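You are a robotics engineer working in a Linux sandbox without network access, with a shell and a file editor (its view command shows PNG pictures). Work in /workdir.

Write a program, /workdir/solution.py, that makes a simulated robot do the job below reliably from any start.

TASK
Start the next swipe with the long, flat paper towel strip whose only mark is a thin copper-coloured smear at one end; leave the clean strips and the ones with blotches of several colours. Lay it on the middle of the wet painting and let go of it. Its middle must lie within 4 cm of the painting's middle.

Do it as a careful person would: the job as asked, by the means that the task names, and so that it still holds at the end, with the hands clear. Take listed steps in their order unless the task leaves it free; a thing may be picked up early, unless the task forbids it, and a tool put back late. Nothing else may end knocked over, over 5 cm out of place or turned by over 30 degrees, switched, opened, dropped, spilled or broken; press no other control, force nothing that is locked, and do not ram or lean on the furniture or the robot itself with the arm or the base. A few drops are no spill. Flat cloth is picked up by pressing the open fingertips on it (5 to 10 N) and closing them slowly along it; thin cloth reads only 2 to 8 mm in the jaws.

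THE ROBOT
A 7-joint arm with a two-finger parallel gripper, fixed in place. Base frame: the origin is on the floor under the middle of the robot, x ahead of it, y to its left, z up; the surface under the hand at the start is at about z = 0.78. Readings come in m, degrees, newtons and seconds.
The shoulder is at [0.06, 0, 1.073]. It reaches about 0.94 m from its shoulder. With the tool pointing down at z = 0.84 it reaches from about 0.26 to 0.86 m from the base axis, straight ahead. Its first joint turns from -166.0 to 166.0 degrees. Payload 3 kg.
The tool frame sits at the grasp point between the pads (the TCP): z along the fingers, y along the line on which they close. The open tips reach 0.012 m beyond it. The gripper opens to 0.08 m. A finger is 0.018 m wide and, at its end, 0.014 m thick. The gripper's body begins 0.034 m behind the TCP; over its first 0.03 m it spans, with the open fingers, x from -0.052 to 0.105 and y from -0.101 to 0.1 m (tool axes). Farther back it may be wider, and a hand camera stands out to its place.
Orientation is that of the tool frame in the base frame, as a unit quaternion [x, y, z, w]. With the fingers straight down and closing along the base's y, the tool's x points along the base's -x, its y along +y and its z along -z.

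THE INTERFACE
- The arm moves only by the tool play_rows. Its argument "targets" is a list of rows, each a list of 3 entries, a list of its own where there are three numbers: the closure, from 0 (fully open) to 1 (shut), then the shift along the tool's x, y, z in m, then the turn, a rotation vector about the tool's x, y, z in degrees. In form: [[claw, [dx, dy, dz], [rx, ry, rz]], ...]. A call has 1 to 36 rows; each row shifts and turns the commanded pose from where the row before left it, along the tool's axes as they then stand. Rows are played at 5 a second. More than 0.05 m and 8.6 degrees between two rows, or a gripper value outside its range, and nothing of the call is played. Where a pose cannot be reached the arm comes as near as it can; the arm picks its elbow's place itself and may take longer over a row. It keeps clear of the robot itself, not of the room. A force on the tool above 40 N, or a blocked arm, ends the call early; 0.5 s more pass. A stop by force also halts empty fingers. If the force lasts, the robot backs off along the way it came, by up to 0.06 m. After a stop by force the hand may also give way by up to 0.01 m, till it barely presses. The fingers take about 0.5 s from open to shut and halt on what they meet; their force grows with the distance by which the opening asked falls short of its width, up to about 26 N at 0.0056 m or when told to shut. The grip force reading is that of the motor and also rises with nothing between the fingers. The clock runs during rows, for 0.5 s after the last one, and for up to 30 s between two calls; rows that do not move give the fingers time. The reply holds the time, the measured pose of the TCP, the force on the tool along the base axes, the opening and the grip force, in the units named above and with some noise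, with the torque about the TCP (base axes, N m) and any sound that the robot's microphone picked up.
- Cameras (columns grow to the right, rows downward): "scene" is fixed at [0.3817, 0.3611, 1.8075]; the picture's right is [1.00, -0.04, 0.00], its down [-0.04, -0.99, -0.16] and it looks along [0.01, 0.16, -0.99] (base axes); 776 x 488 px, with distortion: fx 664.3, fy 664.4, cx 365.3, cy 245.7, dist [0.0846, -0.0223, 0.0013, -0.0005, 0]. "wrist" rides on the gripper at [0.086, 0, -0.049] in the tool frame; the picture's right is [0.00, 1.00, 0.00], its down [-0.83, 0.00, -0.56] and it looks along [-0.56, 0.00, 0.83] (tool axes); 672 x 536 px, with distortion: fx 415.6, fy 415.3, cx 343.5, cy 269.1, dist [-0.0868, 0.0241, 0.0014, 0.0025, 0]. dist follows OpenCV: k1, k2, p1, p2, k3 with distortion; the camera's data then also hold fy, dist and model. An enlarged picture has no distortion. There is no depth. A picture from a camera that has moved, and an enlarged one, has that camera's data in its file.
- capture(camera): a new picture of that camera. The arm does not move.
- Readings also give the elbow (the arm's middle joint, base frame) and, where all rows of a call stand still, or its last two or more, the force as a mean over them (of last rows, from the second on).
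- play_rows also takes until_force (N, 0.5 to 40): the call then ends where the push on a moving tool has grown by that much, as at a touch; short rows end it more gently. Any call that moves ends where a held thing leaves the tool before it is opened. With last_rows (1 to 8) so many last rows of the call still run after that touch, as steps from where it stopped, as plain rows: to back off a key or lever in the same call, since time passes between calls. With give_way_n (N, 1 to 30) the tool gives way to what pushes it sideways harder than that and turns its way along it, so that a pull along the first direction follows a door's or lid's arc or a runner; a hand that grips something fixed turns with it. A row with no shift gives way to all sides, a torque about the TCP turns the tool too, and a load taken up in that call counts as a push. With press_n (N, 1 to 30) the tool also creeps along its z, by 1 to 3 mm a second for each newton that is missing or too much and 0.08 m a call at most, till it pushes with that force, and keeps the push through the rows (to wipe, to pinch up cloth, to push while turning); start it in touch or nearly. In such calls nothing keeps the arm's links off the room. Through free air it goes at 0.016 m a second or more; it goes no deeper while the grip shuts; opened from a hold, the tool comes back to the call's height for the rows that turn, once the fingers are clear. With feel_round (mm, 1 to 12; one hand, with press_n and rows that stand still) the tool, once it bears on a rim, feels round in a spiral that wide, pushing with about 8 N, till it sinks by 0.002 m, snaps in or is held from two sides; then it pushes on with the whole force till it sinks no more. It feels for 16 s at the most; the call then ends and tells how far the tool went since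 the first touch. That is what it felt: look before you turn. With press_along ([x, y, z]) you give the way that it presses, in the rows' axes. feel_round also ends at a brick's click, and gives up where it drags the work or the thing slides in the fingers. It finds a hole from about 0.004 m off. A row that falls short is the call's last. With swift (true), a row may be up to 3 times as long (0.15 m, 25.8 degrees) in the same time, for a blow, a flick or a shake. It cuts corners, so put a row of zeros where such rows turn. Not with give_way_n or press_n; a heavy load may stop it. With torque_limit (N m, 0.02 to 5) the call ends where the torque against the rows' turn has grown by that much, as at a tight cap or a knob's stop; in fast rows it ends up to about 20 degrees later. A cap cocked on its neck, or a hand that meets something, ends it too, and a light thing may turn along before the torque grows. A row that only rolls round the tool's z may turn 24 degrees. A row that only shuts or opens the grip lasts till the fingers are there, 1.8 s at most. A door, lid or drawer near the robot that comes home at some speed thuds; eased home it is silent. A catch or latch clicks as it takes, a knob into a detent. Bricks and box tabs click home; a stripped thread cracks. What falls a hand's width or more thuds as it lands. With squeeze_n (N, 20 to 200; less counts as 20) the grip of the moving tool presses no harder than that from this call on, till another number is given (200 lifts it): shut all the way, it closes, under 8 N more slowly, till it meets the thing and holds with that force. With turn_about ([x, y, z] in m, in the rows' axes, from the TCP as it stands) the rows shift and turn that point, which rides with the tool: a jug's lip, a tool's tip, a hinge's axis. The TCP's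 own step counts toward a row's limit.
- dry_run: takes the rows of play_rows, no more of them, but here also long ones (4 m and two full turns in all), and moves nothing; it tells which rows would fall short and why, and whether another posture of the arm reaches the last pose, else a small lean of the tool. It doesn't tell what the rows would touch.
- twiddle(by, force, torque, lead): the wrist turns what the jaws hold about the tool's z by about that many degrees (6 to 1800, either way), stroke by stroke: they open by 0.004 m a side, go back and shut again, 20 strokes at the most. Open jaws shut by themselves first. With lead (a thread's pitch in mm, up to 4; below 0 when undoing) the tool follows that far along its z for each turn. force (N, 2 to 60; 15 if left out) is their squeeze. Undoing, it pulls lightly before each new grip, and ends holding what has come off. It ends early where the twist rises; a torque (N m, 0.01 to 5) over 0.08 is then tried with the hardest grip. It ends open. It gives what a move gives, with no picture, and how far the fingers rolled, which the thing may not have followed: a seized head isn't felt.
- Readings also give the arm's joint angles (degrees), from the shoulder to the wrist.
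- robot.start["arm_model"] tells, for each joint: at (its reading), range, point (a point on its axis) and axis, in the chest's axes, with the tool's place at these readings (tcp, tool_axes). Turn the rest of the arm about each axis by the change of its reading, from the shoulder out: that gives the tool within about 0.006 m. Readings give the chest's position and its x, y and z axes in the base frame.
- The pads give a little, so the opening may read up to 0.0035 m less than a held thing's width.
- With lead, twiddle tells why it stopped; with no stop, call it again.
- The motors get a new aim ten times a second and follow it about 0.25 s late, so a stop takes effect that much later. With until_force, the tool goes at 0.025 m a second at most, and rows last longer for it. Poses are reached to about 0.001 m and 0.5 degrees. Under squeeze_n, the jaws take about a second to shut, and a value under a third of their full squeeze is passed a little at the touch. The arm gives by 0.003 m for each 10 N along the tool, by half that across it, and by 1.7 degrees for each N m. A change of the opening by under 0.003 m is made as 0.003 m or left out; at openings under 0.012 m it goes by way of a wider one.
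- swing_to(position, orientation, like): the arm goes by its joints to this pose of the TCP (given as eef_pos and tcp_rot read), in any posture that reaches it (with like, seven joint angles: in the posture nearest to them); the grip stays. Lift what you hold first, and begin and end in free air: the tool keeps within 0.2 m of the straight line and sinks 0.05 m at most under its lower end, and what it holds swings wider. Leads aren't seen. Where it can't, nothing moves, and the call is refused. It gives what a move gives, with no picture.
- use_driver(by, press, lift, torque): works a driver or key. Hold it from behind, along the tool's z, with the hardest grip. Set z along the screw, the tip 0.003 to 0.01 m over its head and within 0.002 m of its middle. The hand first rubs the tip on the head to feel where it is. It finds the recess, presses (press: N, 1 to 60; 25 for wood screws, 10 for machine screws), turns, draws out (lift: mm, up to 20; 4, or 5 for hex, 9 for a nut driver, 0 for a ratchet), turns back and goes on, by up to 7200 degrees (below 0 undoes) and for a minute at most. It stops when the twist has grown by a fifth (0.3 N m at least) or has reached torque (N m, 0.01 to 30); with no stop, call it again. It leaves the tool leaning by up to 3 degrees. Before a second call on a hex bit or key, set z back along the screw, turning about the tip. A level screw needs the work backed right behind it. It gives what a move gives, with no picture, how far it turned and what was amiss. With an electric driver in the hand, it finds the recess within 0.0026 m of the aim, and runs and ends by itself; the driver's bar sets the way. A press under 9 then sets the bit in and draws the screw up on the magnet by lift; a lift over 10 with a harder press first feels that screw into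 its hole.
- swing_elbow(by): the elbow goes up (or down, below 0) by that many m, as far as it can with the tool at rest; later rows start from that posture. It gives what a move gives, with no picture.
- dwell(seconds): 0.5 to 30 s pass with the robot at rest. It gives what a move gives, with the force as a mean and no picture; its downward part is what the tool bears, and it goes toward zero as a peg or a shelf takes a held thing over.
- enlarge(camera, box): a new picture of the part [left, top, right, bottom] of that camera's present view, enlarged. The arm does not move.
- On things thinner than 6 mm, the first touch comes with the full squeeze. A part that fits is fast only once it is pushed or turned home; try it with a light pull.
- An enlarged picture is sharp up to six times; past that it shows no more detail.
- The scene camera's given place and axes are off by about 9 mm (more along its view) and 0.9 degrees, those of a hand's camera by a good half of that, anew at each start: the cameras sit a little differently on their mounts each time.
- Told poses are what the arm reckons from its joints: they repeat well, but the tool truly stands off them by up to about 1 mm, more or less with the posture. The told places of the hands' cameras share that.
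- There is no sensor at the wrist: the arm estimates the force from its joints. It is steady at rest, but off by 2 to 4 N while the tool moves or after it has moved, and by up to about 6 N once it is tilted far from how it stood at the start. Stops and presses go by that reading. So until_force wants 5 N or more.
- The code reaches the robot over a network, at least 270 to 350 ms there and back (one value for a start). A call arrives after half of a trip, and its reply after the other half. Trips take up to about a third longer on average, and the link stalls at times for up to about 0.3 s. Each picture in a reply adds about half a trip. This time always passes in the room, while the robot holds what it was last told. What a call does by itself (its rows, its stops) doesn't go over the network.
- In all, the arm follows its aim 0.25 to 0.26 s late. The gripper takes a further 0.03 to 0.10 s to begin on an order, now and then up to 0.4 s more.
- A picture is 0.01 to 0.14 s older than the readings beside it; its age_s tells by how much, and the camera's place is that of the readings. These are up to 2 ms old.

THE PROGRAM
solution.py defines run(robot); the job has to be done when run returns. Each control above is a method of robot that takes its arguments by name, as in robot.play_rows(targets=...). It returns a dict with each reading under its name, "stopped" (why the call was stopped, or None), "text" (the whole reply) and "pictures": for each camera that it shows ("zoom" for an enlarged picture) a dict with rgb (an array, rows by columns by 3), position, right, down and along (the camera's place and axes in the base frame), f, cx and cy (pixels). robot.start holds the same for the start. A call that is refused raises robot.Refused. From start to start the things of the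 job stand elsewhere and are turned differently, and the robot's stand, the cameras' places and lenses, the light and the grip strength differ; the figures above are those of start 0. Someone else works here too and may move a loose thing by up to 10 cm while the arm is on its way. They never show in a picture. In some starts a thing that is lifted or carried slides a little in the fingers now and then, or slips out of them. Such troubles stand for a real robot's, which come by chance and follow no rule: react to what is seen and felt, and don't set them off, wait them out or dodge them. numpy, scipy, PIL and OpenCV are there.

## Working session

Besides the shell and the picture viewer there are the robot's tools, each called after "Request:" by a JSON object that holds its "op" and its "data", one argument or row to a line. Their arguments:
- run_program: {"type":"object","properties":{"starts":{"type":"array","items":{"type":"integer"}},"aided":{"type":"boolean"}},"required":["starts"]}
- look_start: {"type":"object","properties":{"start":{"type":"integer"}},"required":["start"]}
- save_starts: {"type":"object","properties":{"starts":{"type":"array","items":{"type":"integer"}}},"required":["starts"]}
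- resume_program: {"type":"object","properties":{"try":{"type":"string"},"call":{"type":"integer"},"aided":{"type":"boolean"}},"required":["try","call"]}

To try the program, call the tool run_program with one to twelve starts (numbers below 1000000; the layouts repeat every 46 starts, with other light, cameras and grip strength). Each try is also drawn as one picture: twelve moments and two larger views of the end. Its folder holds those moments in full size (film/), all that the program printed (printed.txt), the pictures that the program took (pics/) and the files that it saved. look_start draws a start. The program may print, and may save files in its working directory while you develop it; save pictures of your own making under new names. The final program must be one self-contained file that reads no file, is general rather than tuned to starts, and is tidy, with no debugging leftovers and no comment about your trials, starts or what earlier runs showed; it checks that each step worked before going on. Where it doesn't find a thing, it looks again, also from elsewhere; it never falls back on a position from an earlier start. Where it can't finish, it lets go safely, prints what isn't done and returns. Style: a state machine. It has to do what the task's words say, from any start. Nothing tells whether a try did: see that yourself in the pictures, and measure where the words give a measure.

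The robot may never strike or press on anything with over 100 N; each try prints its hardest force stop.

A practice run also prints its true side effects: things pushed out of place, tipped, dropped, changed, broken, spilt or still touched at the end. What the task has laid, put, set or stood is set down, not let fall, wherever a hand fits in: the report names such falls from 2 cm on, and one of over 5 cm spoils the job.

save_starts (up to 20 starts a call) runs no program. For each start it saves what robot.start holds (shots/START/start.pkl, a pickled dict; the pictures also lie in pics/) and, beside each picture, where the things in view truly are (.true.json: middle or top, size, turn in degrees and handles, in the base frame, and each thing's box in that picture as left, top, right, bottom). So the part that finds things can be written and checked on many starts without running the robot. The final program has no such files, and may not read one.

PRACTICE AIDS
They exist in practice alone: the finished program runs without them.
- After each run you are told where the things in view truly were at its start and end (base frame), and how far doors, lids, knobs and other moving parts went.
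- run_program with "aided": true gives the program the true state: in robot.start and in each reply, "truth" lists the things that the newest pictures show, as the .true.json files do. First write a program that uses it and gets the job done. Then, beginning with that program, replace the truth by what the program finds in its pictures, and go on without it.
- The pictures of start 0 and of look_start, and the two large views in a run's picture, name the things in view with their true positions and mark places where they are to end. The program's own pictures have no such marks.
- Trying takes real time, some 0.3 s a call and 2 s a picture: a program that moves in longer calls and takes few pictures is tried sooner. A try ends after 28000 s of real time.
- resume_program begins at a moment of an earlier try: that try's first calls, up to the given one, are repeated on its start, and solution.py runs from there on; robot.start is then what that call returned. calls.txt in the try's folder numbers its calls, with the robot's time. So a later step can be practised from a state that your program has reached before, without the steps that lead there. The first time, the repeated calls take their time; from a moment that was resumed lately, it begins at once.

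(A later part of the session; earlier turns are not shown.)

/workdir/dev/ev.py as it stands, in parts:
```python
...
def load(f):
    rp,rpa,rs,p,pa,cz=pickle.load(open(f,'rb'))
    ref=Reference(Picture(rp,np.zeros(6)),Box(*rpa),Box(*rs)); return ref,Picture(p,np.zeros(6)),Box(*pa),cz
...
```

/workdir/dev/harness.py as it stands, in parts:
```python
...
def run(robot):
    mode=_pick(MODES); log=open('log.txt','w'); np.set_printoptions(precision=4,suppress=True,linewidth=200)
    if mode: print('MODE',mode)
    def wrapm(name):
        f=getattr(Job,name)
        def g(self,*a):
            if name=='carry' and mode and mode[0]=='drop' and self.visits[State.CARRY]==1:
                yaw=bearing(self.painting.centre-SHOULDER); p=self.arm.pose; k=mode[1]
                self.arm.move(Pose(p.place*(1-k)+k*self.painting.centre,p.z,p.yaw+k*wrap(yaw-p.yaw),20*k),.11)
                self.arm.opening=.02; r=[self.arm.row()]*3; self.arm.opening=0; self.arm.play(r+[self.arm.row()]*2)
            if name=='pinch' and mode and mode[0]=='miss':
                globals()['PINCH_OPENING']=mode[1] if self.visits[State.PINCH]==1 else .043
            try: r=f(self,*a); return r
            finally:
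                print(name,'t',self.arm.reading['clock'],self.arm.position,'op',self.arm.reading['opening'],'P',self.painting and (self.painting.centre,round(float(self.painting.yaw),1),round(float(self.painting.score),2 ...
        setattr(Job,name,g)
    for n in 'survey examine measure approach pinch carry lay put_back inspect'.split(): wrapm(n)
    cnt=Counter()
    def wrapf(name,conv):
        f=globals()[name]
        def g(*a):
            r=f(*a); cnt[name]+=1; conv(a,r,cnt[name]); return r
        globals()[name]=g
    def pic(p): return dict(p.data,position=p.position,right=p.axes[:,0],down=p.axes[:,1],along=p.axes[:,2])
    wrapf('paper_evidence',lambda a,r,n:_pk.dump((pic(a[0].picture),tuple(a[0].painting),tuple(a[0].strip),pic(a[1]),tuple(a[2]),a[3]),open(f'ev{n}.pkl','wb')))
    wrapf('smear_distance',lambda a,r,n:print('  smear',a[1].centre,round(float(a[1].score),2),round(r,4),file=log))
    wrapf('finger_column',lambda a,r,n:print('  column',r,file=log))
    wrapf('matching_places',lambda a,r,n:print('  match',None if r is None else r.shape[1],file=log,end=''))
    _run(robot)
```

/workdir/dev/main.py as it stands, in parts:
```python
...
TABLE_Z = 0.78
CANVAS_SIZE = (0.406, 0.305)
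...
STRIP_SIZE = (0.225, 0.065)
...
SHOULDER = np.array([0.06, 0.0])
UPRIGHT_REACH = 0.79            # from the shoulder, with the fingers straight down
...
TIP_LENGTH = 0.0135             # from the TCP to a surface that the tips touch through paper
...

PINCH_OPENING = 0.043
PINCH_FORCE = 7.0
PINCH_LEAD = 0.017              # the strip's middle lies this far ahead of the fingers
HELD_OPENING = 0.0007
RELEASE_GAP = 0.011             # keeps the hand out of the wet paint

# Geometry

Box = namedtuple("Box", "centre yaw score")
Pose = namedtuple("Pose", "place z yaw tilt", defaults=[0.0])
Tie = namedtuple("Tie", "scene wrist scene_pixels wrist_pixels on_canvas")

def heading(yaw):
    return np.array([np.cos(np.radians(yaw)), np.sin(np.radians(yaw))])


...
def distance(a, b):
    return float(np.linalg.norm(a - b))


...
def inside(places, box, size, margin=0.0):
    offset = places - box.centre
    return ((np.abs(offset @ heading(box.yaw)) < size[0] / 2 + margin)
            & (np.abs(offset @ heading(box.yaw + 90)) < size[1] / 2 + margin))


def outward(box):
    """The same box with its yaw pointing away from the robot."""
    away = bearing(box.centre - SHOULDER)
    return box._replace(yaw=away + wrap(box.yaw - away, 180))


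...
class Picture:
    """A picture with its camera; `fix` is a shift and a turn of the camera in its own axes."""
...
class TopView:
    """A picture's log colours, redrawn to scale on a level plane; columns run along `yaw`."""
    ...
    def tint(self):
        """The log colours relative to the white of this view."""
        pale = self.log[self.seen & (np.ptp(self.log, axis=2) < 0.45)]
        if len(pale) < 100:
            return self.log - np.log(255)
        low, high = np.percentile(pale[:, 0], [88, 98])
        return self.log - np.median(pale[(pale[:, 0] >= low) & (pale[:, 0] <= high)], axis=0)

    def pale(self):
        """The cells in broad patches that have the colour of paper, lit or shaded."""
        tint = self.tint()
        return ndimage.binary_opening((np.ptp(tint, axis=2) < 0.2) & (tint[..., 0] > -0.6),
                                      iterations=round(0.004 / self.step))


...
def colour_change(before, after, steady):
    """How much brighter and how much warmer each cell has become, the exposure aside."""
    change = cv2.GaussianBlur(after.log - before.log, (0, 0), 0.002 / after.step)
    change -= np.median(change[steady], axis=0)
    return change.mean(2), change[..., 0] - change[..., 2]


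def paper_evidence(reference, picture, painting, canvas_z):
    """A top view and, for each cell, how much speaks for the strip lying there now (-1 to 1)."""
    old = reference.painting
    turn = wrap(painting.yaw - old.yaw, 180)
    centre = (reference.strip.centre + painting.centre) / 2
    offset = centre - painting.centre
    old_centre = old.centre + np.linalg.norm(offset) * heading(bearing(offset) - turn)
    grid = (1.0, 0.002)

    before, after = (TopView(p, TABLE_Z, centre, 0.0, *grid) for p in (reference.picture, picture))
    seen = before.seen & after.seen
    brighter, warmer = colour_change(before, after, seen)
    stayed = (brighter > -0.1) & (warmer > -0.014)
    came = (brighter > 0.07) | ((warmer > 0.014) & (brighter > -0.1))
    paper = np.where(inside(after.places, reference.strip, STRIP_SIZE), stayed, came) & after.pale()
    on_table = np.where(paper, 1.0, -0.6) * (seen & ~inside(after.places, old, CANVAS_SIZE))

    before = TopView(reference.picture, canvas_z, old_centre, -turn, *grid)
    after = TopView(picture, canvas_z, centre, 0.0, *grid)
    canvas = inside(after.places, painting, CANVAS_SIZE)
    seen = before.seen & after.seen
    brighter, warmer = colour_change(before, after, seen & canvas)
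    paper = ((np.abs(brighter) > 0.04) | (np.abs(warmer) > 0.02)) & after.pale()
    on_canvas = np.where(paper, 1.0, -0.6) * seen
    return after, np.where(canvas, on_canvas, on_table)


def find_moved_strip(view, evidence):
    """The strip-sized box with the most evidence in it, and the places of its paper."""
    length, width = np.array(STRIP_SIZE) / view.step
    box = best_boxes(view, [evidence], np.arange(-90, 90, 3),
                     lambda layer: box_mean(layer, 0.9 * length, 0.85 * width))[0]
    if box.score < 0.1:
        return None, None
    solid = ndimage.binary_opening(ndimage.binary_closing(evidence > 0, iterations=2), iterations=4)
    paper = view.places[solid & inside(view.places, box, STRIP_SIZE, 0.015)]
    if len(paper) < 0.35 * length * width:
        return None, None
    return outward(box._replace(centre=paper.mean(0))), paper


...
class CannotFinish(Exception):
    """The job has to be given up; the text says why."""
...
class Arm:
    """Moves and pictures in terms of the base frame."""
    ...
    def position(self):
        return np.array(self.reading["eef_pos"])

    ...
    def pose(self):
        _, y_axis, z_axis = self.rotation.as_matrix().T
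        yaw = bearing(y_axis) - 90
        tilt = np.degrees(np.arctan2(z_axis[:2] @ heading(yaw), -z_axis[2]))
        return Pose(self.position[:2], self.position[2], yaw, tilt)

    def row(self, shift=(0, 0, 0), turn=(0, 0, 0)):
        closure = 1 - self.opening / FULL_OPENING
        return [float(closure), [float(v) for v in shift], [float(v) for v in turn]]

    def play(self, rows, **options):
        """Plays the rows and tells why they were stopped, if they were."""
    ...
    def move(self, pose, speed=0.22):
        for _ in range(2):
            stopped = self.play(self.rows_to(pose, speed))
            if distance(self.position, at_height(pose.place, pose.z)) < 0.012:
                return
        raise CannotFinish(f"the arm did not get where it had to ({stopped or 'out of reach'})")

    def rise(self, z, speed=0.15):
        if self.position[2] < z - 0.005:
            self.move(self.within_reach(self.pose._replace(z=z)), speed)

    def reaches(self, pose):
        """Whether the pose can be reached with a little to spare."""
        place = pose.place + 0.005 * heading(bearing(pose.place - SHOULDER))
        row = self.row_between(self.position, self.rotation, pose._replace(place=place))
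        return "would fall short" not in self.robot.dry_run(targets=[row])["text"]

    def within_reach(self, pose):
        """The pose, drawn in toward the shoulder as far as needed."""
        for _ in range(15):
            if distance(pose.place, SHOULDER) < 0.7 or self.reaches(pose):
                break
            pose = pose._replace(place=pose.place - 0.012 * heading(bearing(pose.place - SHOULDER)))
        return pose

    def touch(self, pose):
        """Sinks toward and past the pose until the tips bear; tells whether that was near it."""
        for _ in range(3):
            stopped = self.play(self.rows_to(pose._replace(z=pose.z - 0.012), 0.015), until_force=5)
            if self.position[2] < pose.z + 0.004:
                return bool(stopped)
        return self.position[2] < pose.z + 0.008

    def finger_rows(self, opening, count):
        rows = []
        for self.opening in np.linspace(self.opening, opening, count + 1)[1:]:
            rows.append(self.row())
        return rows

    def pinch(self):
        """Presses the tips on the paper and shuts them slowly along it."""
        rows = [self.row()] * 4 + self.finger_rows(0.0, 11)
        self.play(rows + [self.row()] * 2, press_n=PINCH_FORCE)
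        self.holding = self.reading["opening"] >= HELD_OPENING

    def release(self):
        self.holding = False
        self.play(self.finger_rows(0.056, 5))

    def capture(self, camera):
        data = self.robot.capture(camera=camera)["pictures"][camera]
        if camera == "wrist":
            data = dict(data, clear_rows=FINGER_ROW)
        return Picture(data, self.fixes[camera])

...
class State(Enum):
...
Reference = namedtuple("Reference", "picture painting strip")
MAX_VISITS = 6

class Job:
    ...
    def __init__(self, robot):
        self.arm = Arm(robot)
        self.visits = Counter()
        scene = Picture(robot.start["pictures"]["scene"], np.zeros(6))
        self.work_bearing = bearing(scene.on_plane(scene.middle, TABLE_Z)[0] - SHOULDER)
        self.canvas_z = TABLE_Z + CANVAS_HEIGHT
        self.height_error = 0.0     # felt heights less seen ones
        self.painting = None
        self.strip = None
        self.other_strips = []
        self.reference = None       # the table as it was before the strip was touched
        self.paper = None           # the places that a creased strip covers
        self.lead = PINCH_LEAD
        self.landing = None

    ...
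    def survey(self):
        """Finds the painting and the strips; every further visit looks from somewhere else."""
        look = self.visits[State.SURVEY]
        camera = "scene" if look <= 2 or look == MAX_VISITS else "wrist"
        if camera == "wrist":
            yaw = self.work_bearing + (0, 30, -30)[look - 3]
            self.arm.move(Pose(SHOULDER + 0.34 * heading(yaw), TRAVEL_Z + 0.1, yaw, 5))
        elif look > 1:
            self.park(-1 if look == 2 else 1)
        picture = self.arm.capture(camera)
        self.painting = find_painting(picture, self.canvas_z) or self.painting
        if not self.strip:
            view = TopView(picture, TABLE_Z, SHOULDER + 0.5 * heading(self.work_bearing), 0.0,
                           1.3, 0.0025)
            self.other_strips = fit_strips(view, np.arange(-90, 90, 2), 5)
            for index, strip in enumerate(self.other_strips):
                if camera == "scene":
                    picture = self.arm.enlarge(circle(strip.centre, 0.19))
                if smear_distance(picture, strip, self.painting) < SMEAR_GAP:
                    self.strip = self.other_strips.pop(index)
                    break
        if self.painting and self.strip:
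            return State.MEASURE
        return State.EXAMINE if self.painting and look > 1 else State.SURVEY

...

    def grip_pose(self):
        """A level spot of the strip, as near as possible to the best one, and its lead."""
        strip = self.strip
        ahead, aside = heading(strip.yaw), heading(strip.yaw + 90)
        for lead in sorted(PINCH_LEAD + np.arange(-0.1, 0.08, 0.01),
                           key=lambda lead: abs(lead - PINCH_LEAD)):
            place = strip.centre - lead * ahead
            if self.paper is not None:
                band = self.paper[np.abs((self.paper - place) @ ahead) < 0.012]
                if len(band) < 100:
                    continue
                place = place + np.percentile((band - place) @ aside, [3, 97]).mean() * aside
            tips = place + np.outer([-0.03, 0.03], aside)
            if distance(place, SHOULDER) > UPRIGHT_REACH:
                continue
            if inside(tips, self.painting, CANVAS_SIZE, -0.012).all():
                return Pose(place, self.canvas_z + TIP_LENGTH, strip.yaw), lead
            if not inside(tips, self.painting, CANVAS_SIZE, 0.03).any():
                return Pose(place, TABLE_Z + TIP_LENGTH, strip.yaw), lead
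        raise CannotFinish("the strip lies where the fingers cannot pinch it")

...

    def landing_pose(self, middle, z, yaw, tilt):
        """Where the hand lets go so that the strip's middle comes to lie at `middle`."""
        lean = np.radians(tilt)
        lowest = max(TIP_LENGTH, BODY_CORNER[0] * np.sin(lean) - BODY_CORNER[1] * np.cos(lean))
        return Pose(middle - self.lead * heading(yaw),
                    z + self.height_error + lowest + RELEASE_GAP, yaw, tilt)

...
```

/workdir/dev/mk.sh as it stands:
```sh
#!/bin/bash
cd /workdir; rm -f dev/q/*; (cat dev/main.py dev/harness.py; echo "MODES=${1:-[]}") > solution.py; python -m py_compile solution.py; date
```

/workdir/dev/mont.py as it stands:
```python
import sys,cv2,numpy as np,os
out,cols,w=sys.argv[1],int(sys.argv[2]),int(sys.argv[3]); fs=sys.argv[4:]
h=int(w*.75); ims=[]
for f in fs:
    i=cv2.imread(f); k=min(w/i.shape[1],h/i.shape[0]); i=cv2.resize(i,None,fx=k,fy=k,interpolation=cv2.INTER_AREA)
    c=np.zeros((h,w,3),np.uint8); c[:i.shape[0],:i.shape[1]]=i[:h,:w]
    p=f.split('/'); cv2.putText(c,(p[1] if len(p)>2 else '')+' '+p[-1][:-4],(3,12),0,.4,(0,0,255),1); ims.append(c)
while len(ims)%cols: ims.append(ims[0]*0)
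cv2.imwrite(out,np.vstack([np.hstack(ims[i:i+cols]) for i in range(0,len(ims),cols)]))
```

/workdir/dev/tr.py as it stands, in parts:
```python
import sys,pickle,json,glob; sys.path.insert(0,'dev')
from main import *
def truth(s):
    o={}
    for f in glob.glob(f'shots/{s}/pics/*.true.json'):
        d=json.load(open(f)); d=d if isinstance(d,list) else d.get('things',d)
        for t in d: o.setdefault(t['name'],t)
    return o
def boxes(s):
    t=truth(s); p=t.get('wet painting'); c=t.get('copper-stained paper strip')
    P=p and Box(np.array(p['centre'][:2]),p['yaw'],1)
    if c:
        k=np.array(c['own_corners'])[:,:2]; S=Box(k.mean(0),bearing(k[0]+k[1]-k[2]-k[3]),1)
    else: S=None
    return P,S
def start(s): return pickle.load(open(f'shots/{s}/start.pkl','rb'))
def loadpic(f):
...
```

Request:
{"op": "resume_program", "data": {
  "try": "014_start14",
  "call": 23
}}

```text
start 14: the program ran to its end; ended at 73 s after 9 calls; force stops 0; side effects: strip is still touched; picture: runs/016_start14/film.png
truly, at the start (base frame, m): copper-stained paper strip middle [0.238, 0.542, 0.781], its own corners [[0.347, 0.584, 0.782], [0.307, 0.636, 0.782], [0.128, 0.5, 0.78], [0.169, 0.449, 0.787]], 100% lying open; wet painting middle [0.56, 0.748, 0.801], turned -135.0 degrees; paper towel strip middle [0.339, 0.339, 0.78], its own corners [[0.407, 0.245, 0.78], [0.445, 0.291, 0.78], [0.271, 0.434, 0.78], [0.233, 0.387, 0.78]], 100% lying open; used paper strip middle [0.251, 0.685, 0.783], its own corners [[0.271, 0.607, 0.782], [0.318, 0.64, 0.782], [0.229, 0.763, 0.782], [0.185, 0.732, 0.782]], 100% lying open; used paper strip middle [0.219, 0.755, 0.785], its own corners [[0.193, 0.682, 0.782], [0.259, 0.685, 0.782], [0.231, 0.758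, 0.784], [0.173, 0.789, 0.787]], 84% lying open; torch igniter middle [-0.053, 0.76, 0.908], slid to -0.0 (shut 0.0, open 0.006); torch gas knob middle [-0.071, 0.778, 0.936], turned to 0.0 degrees (shut 0.0, open 90.0); butane torch middle [-0.085, 0.792, 0.853], turned 135.0 degrees
truly, at the end (base frame, m): copper-stained paper strip middle [0.207, 0.576, 0.839], its own corners [[0.287, 0.553, 0.793], [0.254, 0.609, 0.788], [0.118, 0.602, 0.824], [0.116, 0.538, 0.841]], 64% lying open; wet painting middle [0.56, 0.748, 0.801], turned -135.0 degrees; used paper strip middle [0.251, 0.685, 0.783], its own corners [[0.271, 0.607, 0.782], [0.318, 0.64, 0.782], [0.229, 0.763, 0.782], [0.185, 0.732, 0.782]], 100% lying open; used paper strip middle [0.219, 0.755, 0.785], its own corners [[0.193, 0.682, 0.782], [0.259, 0.685, 0.782], [0.231, 0.758, 0.784], [0.173, 0.789, 0.787]], 84% lying open; paper towel strip middle [0.339, 0.339, 0.78], its own corners [[0.407, 0.245, 0.78], [0.445, 0.291, 0.78], [0.271, 0.434, 0.78], [0.233, 0.387, 0.78]], 100% lying open; torch igniter middle [-0.053, 0.76, 0.908], slid to -0.0 (shut 0.0, open 0.006); drip pad middle [0.521, 0.661, 0.781], its own corners [[0.925, 0.653, 0.781], [0.513, 1.065, 0.781], [0.117, 0.669, 0.781], [0.529, 0.257, 0.781]], 100% lying open; butane torch middle [-0.085, 0.792, 0.853], turned 135.0 degrees; silicone spatula middle [0.208, 0.919, 0.834], turned 175.0 degrees; torch gas knob middle [-0.071, 0.778, 0.936], turned to 0.0 degrees (shut 0.0, open 90.0); paint cup middle [0.248, 0.916, 0.802], turned 135.0 degrees; wooden stirring stick middle [0.12, 0.926, 0.781], turned -139.0 degrees; paint cup middle [0.346, 0.92, 0.801], turned 135.0 degrees; wooden stirring stick middle [0.092, 0.943, 0.781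], turned -134.0 degrees; wooden stirring stick middle [0.064, 0.96, 0.781], turned -129.0 degrees; lid middle [-0.071, 0.919, 0.858], turned 145.0 degrees
truly, parts that move: torch igniter slides from 0 (shut) to 6 (open) mm: -0 at the start, -0 to -0 on the way, -0 at the end; torch gas knob turns from 0 (shut) to 90 (open) degrees: 0 at the start, 0 to 0 on the way, 0 at the end; dial turns from 0 (shut) to 355 (open) degrees: 0 at the start, 0 to 0 on the way, 0 at the end
0.004
[0.2034 0.572  0.7979] [-0.3, -0.8, 0.3]
0.002
0.002 [-1.0, 0.1, -1.3]
0.002 [0.1, 0.3, -0.7]
```

```bash
cd /workdir; head -c 700 runs/010_start47/printed.txt; echo; head -c 700 runs/010_start93/printed.txt; python dev/mont.py dev/o.png 3 480 $(ls runs/015_start14/pics/*_wrist.png | tail -3) $(ls runs/016_start14/pics/*_wrist.png | tail -3)
```

```text
PARAM 0.05 0.035 0.004 7
lift tcp (0, 0, 137) op 0.0018 mid (18, 2, 111) [(80, -26, 45), (63, 38, 48), (-65, 36, 110), (-72, -17, 142)] 0.5 0.922 
tilt 4 -0.035
over tcp (-35, 0, 89) op 0.0018 mid (-16, 5, 65) [(54, -10, 3), (22, 48, 4), (-105, 20, 55), (-101, -27, 97)] 0.52 0.918 
up tcp (-85, 0, 125) op 0.0559 mid (-10, 10, 8) [(57, -10, 0), (33, 51, 1), (-110, 30, 0), (-106, -35, 6)] 0.74 0.844 

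PARAM 0.042 0.03 -0.004 7
lift tcp (-1, -1, 136) op 0.0019 mid (17, 2, 115) [(90, -31, 62), (76, 33, 61), (-73, 39, 116), (-81, -18, 131)] 0.56 0.92 
tilt 6 -0.03
over tcp (-29, 2, 89) op 0.0019 mid (-9, 4, 70) [(66, -28, 23), (50, 36, 19), (-98, 41, 65), (-105, -19, 81)] 0.58 0.918 
up tcp (-80, 0, 124) op 0.0559 mid (-8, 3, 5) [(59, -33, 0), (59, 34, 0), (-107, 42, 2), (-112, -21, 3)] 0.78 0.841 
```

View /workdir/dev/o.png

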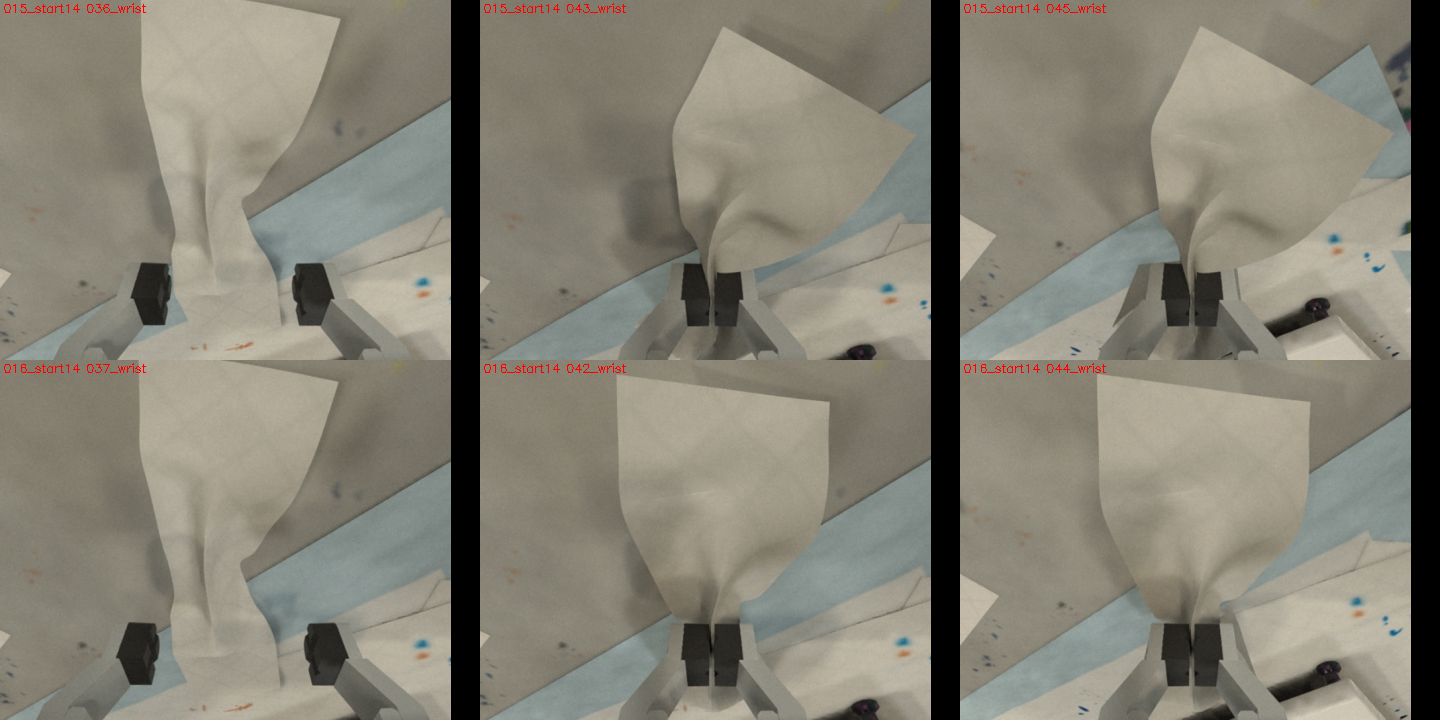

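```bash
cd /workdir; cat > dev/exp8.py <<'E'

import pickle as _pk
def run(robot):
    arm=Arm(robot); arm.opening=0; pics=[]; print(arm.reading['opening'],arm.reading['grip_force'])
    grip=Pose(np.array((.22,.5738))-.017*heading(6),TABLE_Z+TIP_LENGTH,6)
    for h in (.035,.07):
        arm.move(grip._replace(z=grip.z+h),.08); pics.append(arm.capture('wrist').data); print(arm.reading['opening'],arm.reading['force'])
    _pk.dump(pics,open('lift.pkl','wb'))
E
cat dev/main.py dev/exp8.py > solution.py
```

```text
(no output)
```

Request:
{"op": "resume_program", "data": {
  "try": "014_start14",
  "call": 28
}}

```text
start 14: the program ran to its end; ended at 80 s after 4 calls; force stops 0; side effects: pad is still touched; strip is still touched; picture: runs/017_start14/film.png
truly, at the start (base frame, m): copper-stained paper strip middle [0.238, 0.542, 0.781], its own corners [[0.347, 0.584, 0.782], [0.307, 0.636, 0.782], [0.128, 0.5, 0.78], [0.169, 0.449, 0.787]], 100% lying open; wet painting middle [0.56, 0.748, 0.801], turned -135.0 degrees; paper towel strip middle [0.339, 0.339, 0.78], its own corners [[0.407, 0.245, 0.78], [0.445, 0.291, 0.78], [0.271, 0.434, 0.78], [0.233, 0.387, 0.78]], 100% lying open; used paper strip middle [0.251, 0.685, 0.783], its own corners [[0.271, 0.607, 0.782], [0.318, 0.64, 0.782], [0.229, 0.763, 0.782], [0.185, 0.732, 0.782]], 100% lying open; used paper strip middle [0.219, 0.755, 0.785], its own corners [[0.193, 0.682, 0.782], [0.259, 0.685, 0.782], [0.231, 0.758, 0.784], [0.173, 0.789, 0.787]], 84% lying open; torch igniter middle [-0.053, 0.76, 0.908], slid to -0.0 (shut 0.0, open 0.006); torch gas knob middle [-0.071, 0.778, 0.936], turned to 0.0 degrees (shut 0.0, open 90.0); butane torch middle [-0.085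, 0.792, 0.853], turned 135.0 degrees
truly, at the end (base frame, m): copper-stained paper strip middle [0.213, 0.566, 0.851], its own corners [[0.3, 0.523, 0.83], [0.308, 0.586, 0.841], [0.138, 0.608, 0.827], [0.122, 0.546, 0.84]], 68% lying open; wet painting middle [0.553, 0.739, 0.801], turned -133.0 degrees; used paper strip middle [0.25, 0.665, 0.806], its own corners [[0.279, 0.595, 0.833], [0.321, 0.626, 0.807], [0.224, 0.74, 0.792], [0.181, 0.706, 0.802]], 100% lying open; used paper strip middle [0.214, 0.732, 0.795], its own corners [[0.194, 0.658, 0.813], [0.258, 0.663, 0.799], [0.227, 0.742, 0.807], [0.167, 0.765, 0.797]], 84% lying open; paper towel strip middle [0.339, 0.339, 0.78], its own corners [[0.407, 0.245, 0.78], [0.445, 0.291, 0.78], [0.271, 0.434, 0.78], [0.233, 0.387, 0.78]], 100% lying open; torch igniter middle [-0.053, 0.76, 0.908], slid to -0.0 (shut 0.0, open 0.006); drip pad middle [0.517, 0.654, 0.789], its own corners [[0.921, 0.657, 0.781], [0.493, 1.052, 0.781], [0.12, 0.636, 0.808], [0.523, 0.262, 0.781]], 98% lying open; butane torch middle [-0.085, 0.792, 0.853], turned 135.0 degrees; silicone spatula middle [0.208, 0.919, 0.834], turned 175.0 degrees; torch gas knob middle [-0.071, 0.778, 0.936], turned to 0.0 degrees (shut 0.0, open 90.0); paint cup middle [0.248, 0.916, 0.802], turned 135.0 degrees; paint cup middle [0.338, 0.91, 0.801], turned 116.0 degrees; wooden stirring stick middle [0.12, 0.926, 0.781], turned -139.0 degrees; wooden stirring stick middle [0.092, 0.943, 0.781], turned -134.0 degrees; wooden stirring stick middle [0.064, 0.96, 0.781], turned -129.0 degrees; lid middle [-0.071, 0.919, 0.858], turned 145.0 degrees
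truly, parts that move: torch igniter slides from 0 (shut) to 6 (open) mm: -0 at the start, -0 to -0 on the way, -0 at the end; torch gas knob turns from 0 (shut) to 90 (open) degrees: 0 at the start, 0 to 0 on the way, 0 at the end; dial turns from 0 (shut) to 355 (open) degrees: 0 at the start, 0 to 0 on the way, 0 at the end
0.0044 2.8
0.0024 [0.8, 1.1, 0.6]
0.0024 [1.2, 1.3, -1.1]
```

```bash
cd /workdir; cat > dev/t.py <<'E'
from tr import *
L=lambda n:pickle.load(open(f'runs/{n}_start14/lift.pkl','rb'))
a,b,c=L('015'),L('016'),L('017'); tiles=[]
for x,y in ((a[0],a[1]),(b[0],b[1]),(a[0],c[0])):
    lg=[np.log(8+cv2.GaussianBlur(p['rgb'].astype(np.float32),(0,0),3)) for p in (x,y)]
    d=lg[1]-lg[0]; w=d[...,0]-d[...,2]; w-=np.median(w); n=int(.7*len(w))
    print([round(float((w[:n]<-t).mean()),4) for t in (.1,.15,.2,.25)],[round(float((w<-t).mean()),4) for t in (.1,.15,.2,.25)])
    tiles.append(np.vstack([y['rgb'],np.repeat(np.clip(128+300*w,0,255).astype(np.uint8)[...,None],3,2)]))
cv2.imwrite('dev/o.png',cv2.resize(np.hstack(tiles),None,fx=.6,fy=.6)[...,::-1])
E
python dev/t.py
```

```text
[0.0099, 0.0066, 0.001, 0.0] [0.0424, 0.016, 0.0033, 0.001]
[0.0, 0.0, 0.0, 0.0] [0.0316, 0.0086, 0.0004, 0.0001]
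[0.0312, 0.0211, 0.0019, 0.0] [0.0523, 0.0267, 0.0065, 0.001]
```

View /workdir/dev/o.png

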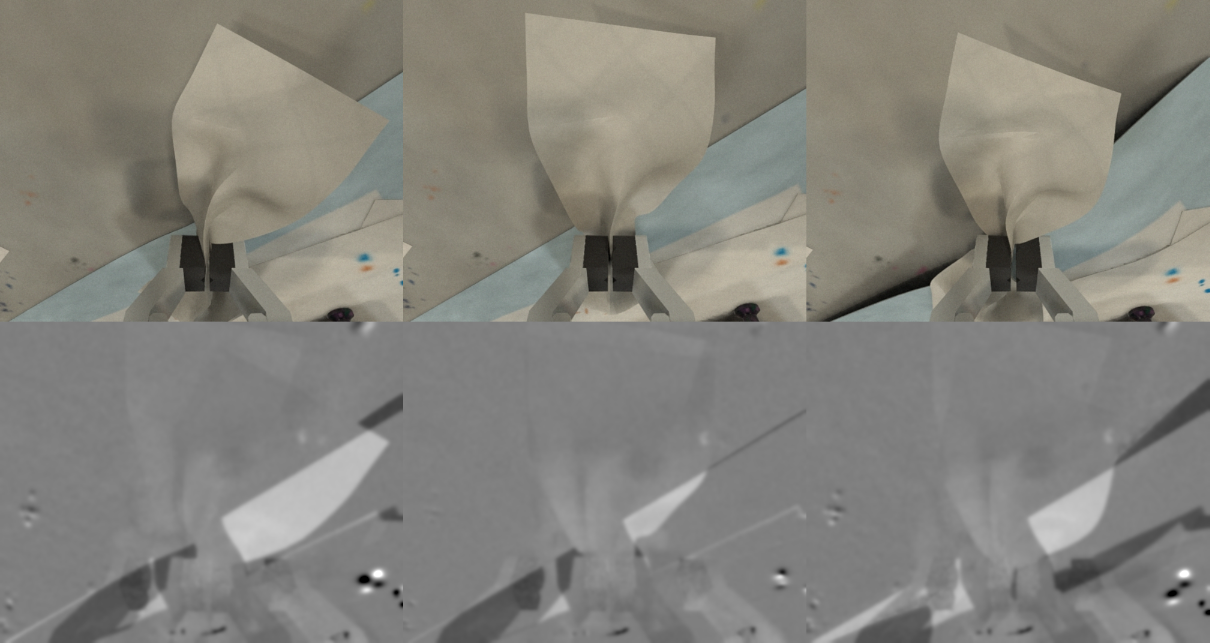

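```bash
cd /workdir; cat > dev/ed.py <<'E'
s=open('dev/main.py').read()
def between(a,b,new):
    global s
    i=s.index(a); j=s.index(b,i); s=s[:i]+new+s[j:]
def rep(a,b):
    global s
    assert s.count(a)==1,(a,s.count(a)); s=s.replace(a,b)
def save(): open('dev/main.py','w').write(s)
E
cat > dev/t.py <<'E'
from ed import *
rep('''PINCH_OPENING = 0.043
''','''PINCH_OPENING = 0.043           # both tips bear on the flat strip
RIDGE_OPENING = 0.064           # the tips straddle a creased strip
''')
rep('''RELEASE_GAP = 0.011             # keeps the hand out of the wet paint
''','''RELEASE_GAP = 0.011             # keeps the hand out of the wet paint

# A grip: the tips' gap to the surface (0 presses on it) and how far ahead the strip's middle lies.
# A creased strip is taken by its ridge where possible, as pressing may catch the cloth under it.
FLAT_GRIP = (0.0, PINCH_LEAD)
CREASED_GRIPS = ((0.004, PINCH_LEAD), (0.0025, 0.03), (0.0, 0.06))
''')
rep('''        return ndimage.binary_opening((np.ptp(tint, axis=2) < 0.2) & (tint[..., 0] > -0.6),''','''        return ndimage.binary_opening((np.ptp(tint, axis=2) < 0.22) & (tint[..., 0] > -0.9),''')
rep('''def paper_evidence(''','''def underlay_lifted(before, after, strip):
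    """Whether the blue-edged drip pad has come up with the strip: its edge shows in new places."""
    views = [TopView(p, TABLE_Z, strip.centre, strip.yaw, 0.4, 0.001) for p in (before, after)]
    beside = views[0].seen & views[1].seen & ~inside(views[0].places, strip, STRIP_SIZE, 0.012)
    _, warmer = colour_change(*views, beside)
    bluer = ndimage.binary_opening(beside & (warmer < -0.12), iterations=2)
    return bluer.sum() * views[0].step ** 2 > 4e-4


def paper_evidence(''')
rep('''    solid = ndimage.binary_opening(ndimage.binary_closing(evidence > 0, iterations=2), iterations=4)
''','''    solid = ndimage.binary_fill_holes(ndimage.binary_closing(evidence > 0, iterations=2))
    solid = ndimage.binary_opening(solid, iterations=4)
''')
between('''    def pinch(self):
        """Presses''','''    def release''','''    def shut(self, pressing):
        """Shuts the fingers slowly, if wanted with the tips pressed on the surface."""
        rows = [self.row()] * (4 if pressing else 1) + self.finger_rows(0.0, 11)
        self.play(rows + [self.row()] * 2, **({"press_n": PINCH_FORCE} if pressing else {}))

''')
rep('''        self.lead = PINCH_LEAD
''','''        self.regrips = 0            # grips tried on the creased strip since it was last held
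        self.lead = PINCH_LEAD
''')
between('''    def grip_pose(self):''','''    def landing_pose(''','''    def grip_pose(self, gap, best_lead):
        """A grip on a level spot of the strip, as near as can be to the best one, and its lead."""
        strip = self.strip
        ahead, aside = heading(strip.yaw), heading(strip.yaw + 90)
        for lead in sorted(np.r_[best_lead, np.arange(-0.08, 0.085, 0.01)],
                           key=lambda lead: abs(lead - best_lead)):
            place = strip.centre - lead * ahead
            if self.paper is not None:
                band = self.paper[np.abs((self.paper - place) @ ahead) < 0.012]
                if len(band) < 100:
                    continue
                place = place + np.percentile((band - place) @ aside, [3, 97]).mean() * aside
            tips = place + np.outer([-0.04, 0, 0.04], aside)
            on_canvas = inside(tips, self.painting, CANVAS_SIZE, -0.01 if gap == 0 else 0.01)
            if on_canvas.all() or (gap > 0 and on_canvas[1]):
                grip = Pose(place, self.canvas_z + TIP_LENGTH, strip.yaw)
            elif not inside(tips, self.painting, CANVAS_SIZE, 0.025).any():
                grip = Pose(place, TABLE_Z + TIP_LENGTH, strip.yaw)
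            else:
                continue
            grip = grip._replace(z=grip.z + self.height_error + gap)
            if distance(place, SHOULDER) < UPRIGHT_REACH:
                return grip, lead
            grip = grip._replace(z=grip.z + 0.002, tilt=18)
            if gap > 0 and self.arm.reaches(grip):
                return grip, lead
        raise CannotFinish("the strip lies where the fingers cannot pinch it")

    def hang(self):
        """The height above a surface at which the held strip is clear of it."""
        return 0.085 + abs(self.lead)

    def pinch(self):
        """Pinches the strip across its width, checks that it alone comes up, and lifts it."""
        gap, lead = FLAT_GRIP
        if self.paper is not None:
            gap, lead = CREASED_GRIPS[self.regrips % len(CREASED_GRIPS)]
            self.regrips += 1
        grip, self.lead = self.grip_pose(gap, lead)
        above = self.arm.within_reach(grip._replace(z=grip.z + 0.035))
        self.arm.opening = RIDGE_OPENING if gap > 0 else PINCH_OPENING
        if distance(self.arm.pose.place, grip.place) > 0.06:
            self.arm.move(self.arm.within_reach(grip._replace(z=self.canvas_z + 0.08)))
        self.arm.move(above, 0.12)
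        before = self.arm.capture("wrist")
        self.arm.move(grip if gap > 0 else grip._replace(z=grip.z + 0.009), 0.06)
        if gap == 0 and not self.arm.touch(grip):
            print("The fingers did not meet the surface where it was expected.")
            return State.INSPECT
        self.arm.shut(pressing=gap == 0)
        if gap == 0:
            self.height_error += self.arm.position[2] - grip.z
        self.arm.move(above, 0.08)
        if self.arm.reading["opening"] < HELD_OPENING:
            print("The pinch did not take the strip.")
            return State.INSPECT
        on_table = grip.z < self.canvas_z
        if on_table and underlay_lifted(before, self.arm.capture("wrist"), self.strip):
            print("The pinch took the drip pad too.")
            self.arm.move(grip._replace(z=grip.z + 0.005), 0.06)
            self.arm.release()
            return State.INSPECT
        self.arm.holding, self.regrips = True, 0
        self.arm.rise(self.canvas_z + self.hang(), 0.1)
        return State.CARRY

''')
rep('MAX_VISITS = 6','MAX_VISITS = 7')
rep('''camera = "scene" if look <= 2 or look == MAX_VISITS else "wrist"''','''camera = "wrist" if 3 <= look <= 5 else "scene"''')
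save()
E
python dev/t.py; cat > dev/t.py <<'E'
from tr import *
import main
L=lambda n:[Picture(d,np.zeros(6)) for d in pickle.load(open(f'runs/{n}_start14/lift.pkl','rb'))]
a,b,c=L('015'),L('016'),L('017'); strip=Box(np.array([.22,.5738]),6,1)
for x,y in ((a[0],a[1]),(b[0],b[1]),(a[0],c[0])):
    views = [TopView(p, TABLE_Z, strip.centre, strip.yaw, 0.4, 0.001) for p in (x,y)]
    beside = views[0].seen & views[1].seen & ~inside(views[0].places, strip, STRIP_SIZE, 0.012)
    _, warmer = colour_change(*views, beside)
    print([ndimage.binary_opening(beside & (warmer < -t), iterations=2).sum() for t in (.08,.1,.12,.15)],underlay_lifted(x,y,strip))
E
python dev/t.py;  python dev/ev.py runs/014_start14/ev1.pkl runs/014_start18/ev[12].pkl runs/012_start{3,14,23,5,29}/ev1.pkl runs/013_start9/ev1.pkl runs/011_start20/ev1.pkl
```

```text
[np.int64(172), np.int64(149), np.int64(133), np.int64(101)] False
[np.int64(0), np.int64(0), np.int64(0), np.int64(0)] False
[np.int64(624), np.int64(513), np.int64(425), np.int64(243)] True
runs/014_start14/ev1.pkl (array([0.2217, 0.5733]), 6, 0.73, 3175, 'miss', 0.381)
runs/014_start18/ev1.pkl (array([0.3182, 0.5108]), 18, 0.46, 2572, 'miss', 0.3)
runs/014_start18/ev2.pkl (array([0.6108, 0.6641]), 18, 0.6, 2400, 'miss', 0.0306)
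runs/012_start3/ev1.pkl (array([0.5189, 0.7316]), 51, 0.91, 3230, 'miss', 0.0045)
runs/012_start14/ev1.pkl (array([0.5534, 0.7382]), 45, 0.94, 3387, 'miss', 0.0129)
runs/012_start23/ev1.pkl (array([ 0.6931, -0.61  ]), -48, 0.93, 3404, 'miss', 0.0047)
runs/012_start5/ev1.pkl (array([0.5793, 0.5979]), 45, 0.91, 3140, 'miss', 0.0026)
runs/012_start29/ev1.pkl (array([0.9389, 0.0829]), 0, 0.89, 3105, 'miss', 0.005)
runs/013_start9/ev1.pkl (array([0.5562, 0.6211]), 48, 0.93, 3281, 'miss', 0.0031)
runs/011_start20/ev1.pkl (array([0.5519, 0.6777]), 45, 0.87, 3203, 'miss', 0.0033)
```

```bash
cd /workdir; sed -i 's/(warmer < -0.12), iterations=2/(warmer < -0.1), iterations=2/; s/step \*\* 2 > 4e-4/step ** 2 > 3e-4/' dev/main.py; cat > dev/t.py <<'E'
from ev import *
ref,pic,pa,cz=load('runs/014_start18/ev2.pkl')
view,ev=paper_evidence(ref,pic,pa,cz)
u,v=np.round(view.half+(pa.centre-view.centre)*[1,-1]/view.step).astype(int); sl=np.s_[v-90:v+90,u-90:u+90]
t=view.tint(); g=lambda x:np.repeat(np.clip(x,0,255).astype(np.uint8)[...,None],3,2)
b=TopView(ref.picture,cz,view.centre,0,1.0,.002)
im=lambda v:np.clip(np.exp(v.log)-8,0,255).astype(np.uint8)
print(np.exp(view.log-t)[0,0]-8, im(view)[v,u-20:u+20:5])
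cv2.imwrite('dev/o.png',cv2.resize(np.hstack([im(b)[sl],im(view)[sl],g(np.ptp(t,axis=2)*500)[sl],g(255*view.pale())[sl]]),None,fx=2,fy=2)[...,::-1])
E
python dev/t.py
```

```text
[217.158   200.62512 183.09296] [[204 174 153]
 [142  77  43]
 [104  79  68]
 [128 138 138]
 [159 148 131]
 [163 150 133]
 [161 147 130]
 [182 168 150]]
```

View /workdir/dev/o.png

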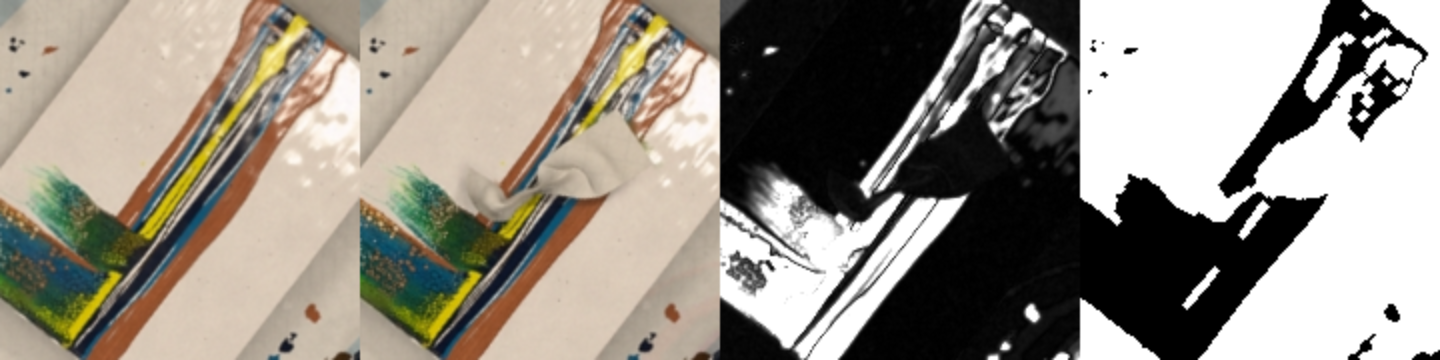

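```bash
cd /workdir; cat > dev/t.py <<'E'
from ed import *
rep('''    return outward(box._replace(centre=paper.mean(0))), paper
''','''    along = np.percentile((paper - paper.mean(0)) @ heading(box.yaw), [2, 98]).mean()
    return outward(box._replace(centre=paper.mean(0) + along * heading(box.yaw))), paper
''')
save()
E
python dev/t.py; python dev/ev.py runs/014_start18/ev2.pkl runs/012_start{3,14}/ev1.pkl
cat >> dev/harness.py <<'E'
E
python - <<'E'
s=open('/workdir/dev/harness.py').read()
s=s.replace("    wrapf('finger_column'","""    def ul(a,r,n):
        views = [TopView(p, TABLE_Z, a[2].centre, a[2].yaw, 0.4, 0.001) for p in a[:2]]
        beside = views[0].seen & views[1].seen & ~inside(views[0].places, a[2], STRIP_SIZE, 0.012)
        print('  bluer',ndimage.binary_opening(beside & (colour_change(*views, beside)[1] < -.1), iterations=2).sum(),r,file=log)
    wrapf('underlay_lifted',ul)
    wrapf('finger_column'""")
open('/workdir/dev/harness.py','w').write(s)
E
dev/mk.sh "[('drop',0.1),('drop',0.55),('drop',0.75),('miss',0.03)]"
```

```text
runs/014_start18/ev2.pkl (array([0.5951, 0.659 ]), 18, 0.6, 2400, 'miss', 0.0141)
runs/012_start3/ev1.pkl (array([0.5173, 0.7296]), 51, 0.91, 3230, 'miss', 0.0047)
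runs/012_start14/ev1.pkl (array([0.5517, 0.7366]), 45, 0.94, 3387, 'miss', 0.0151)
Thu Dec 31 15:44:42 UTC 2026
```

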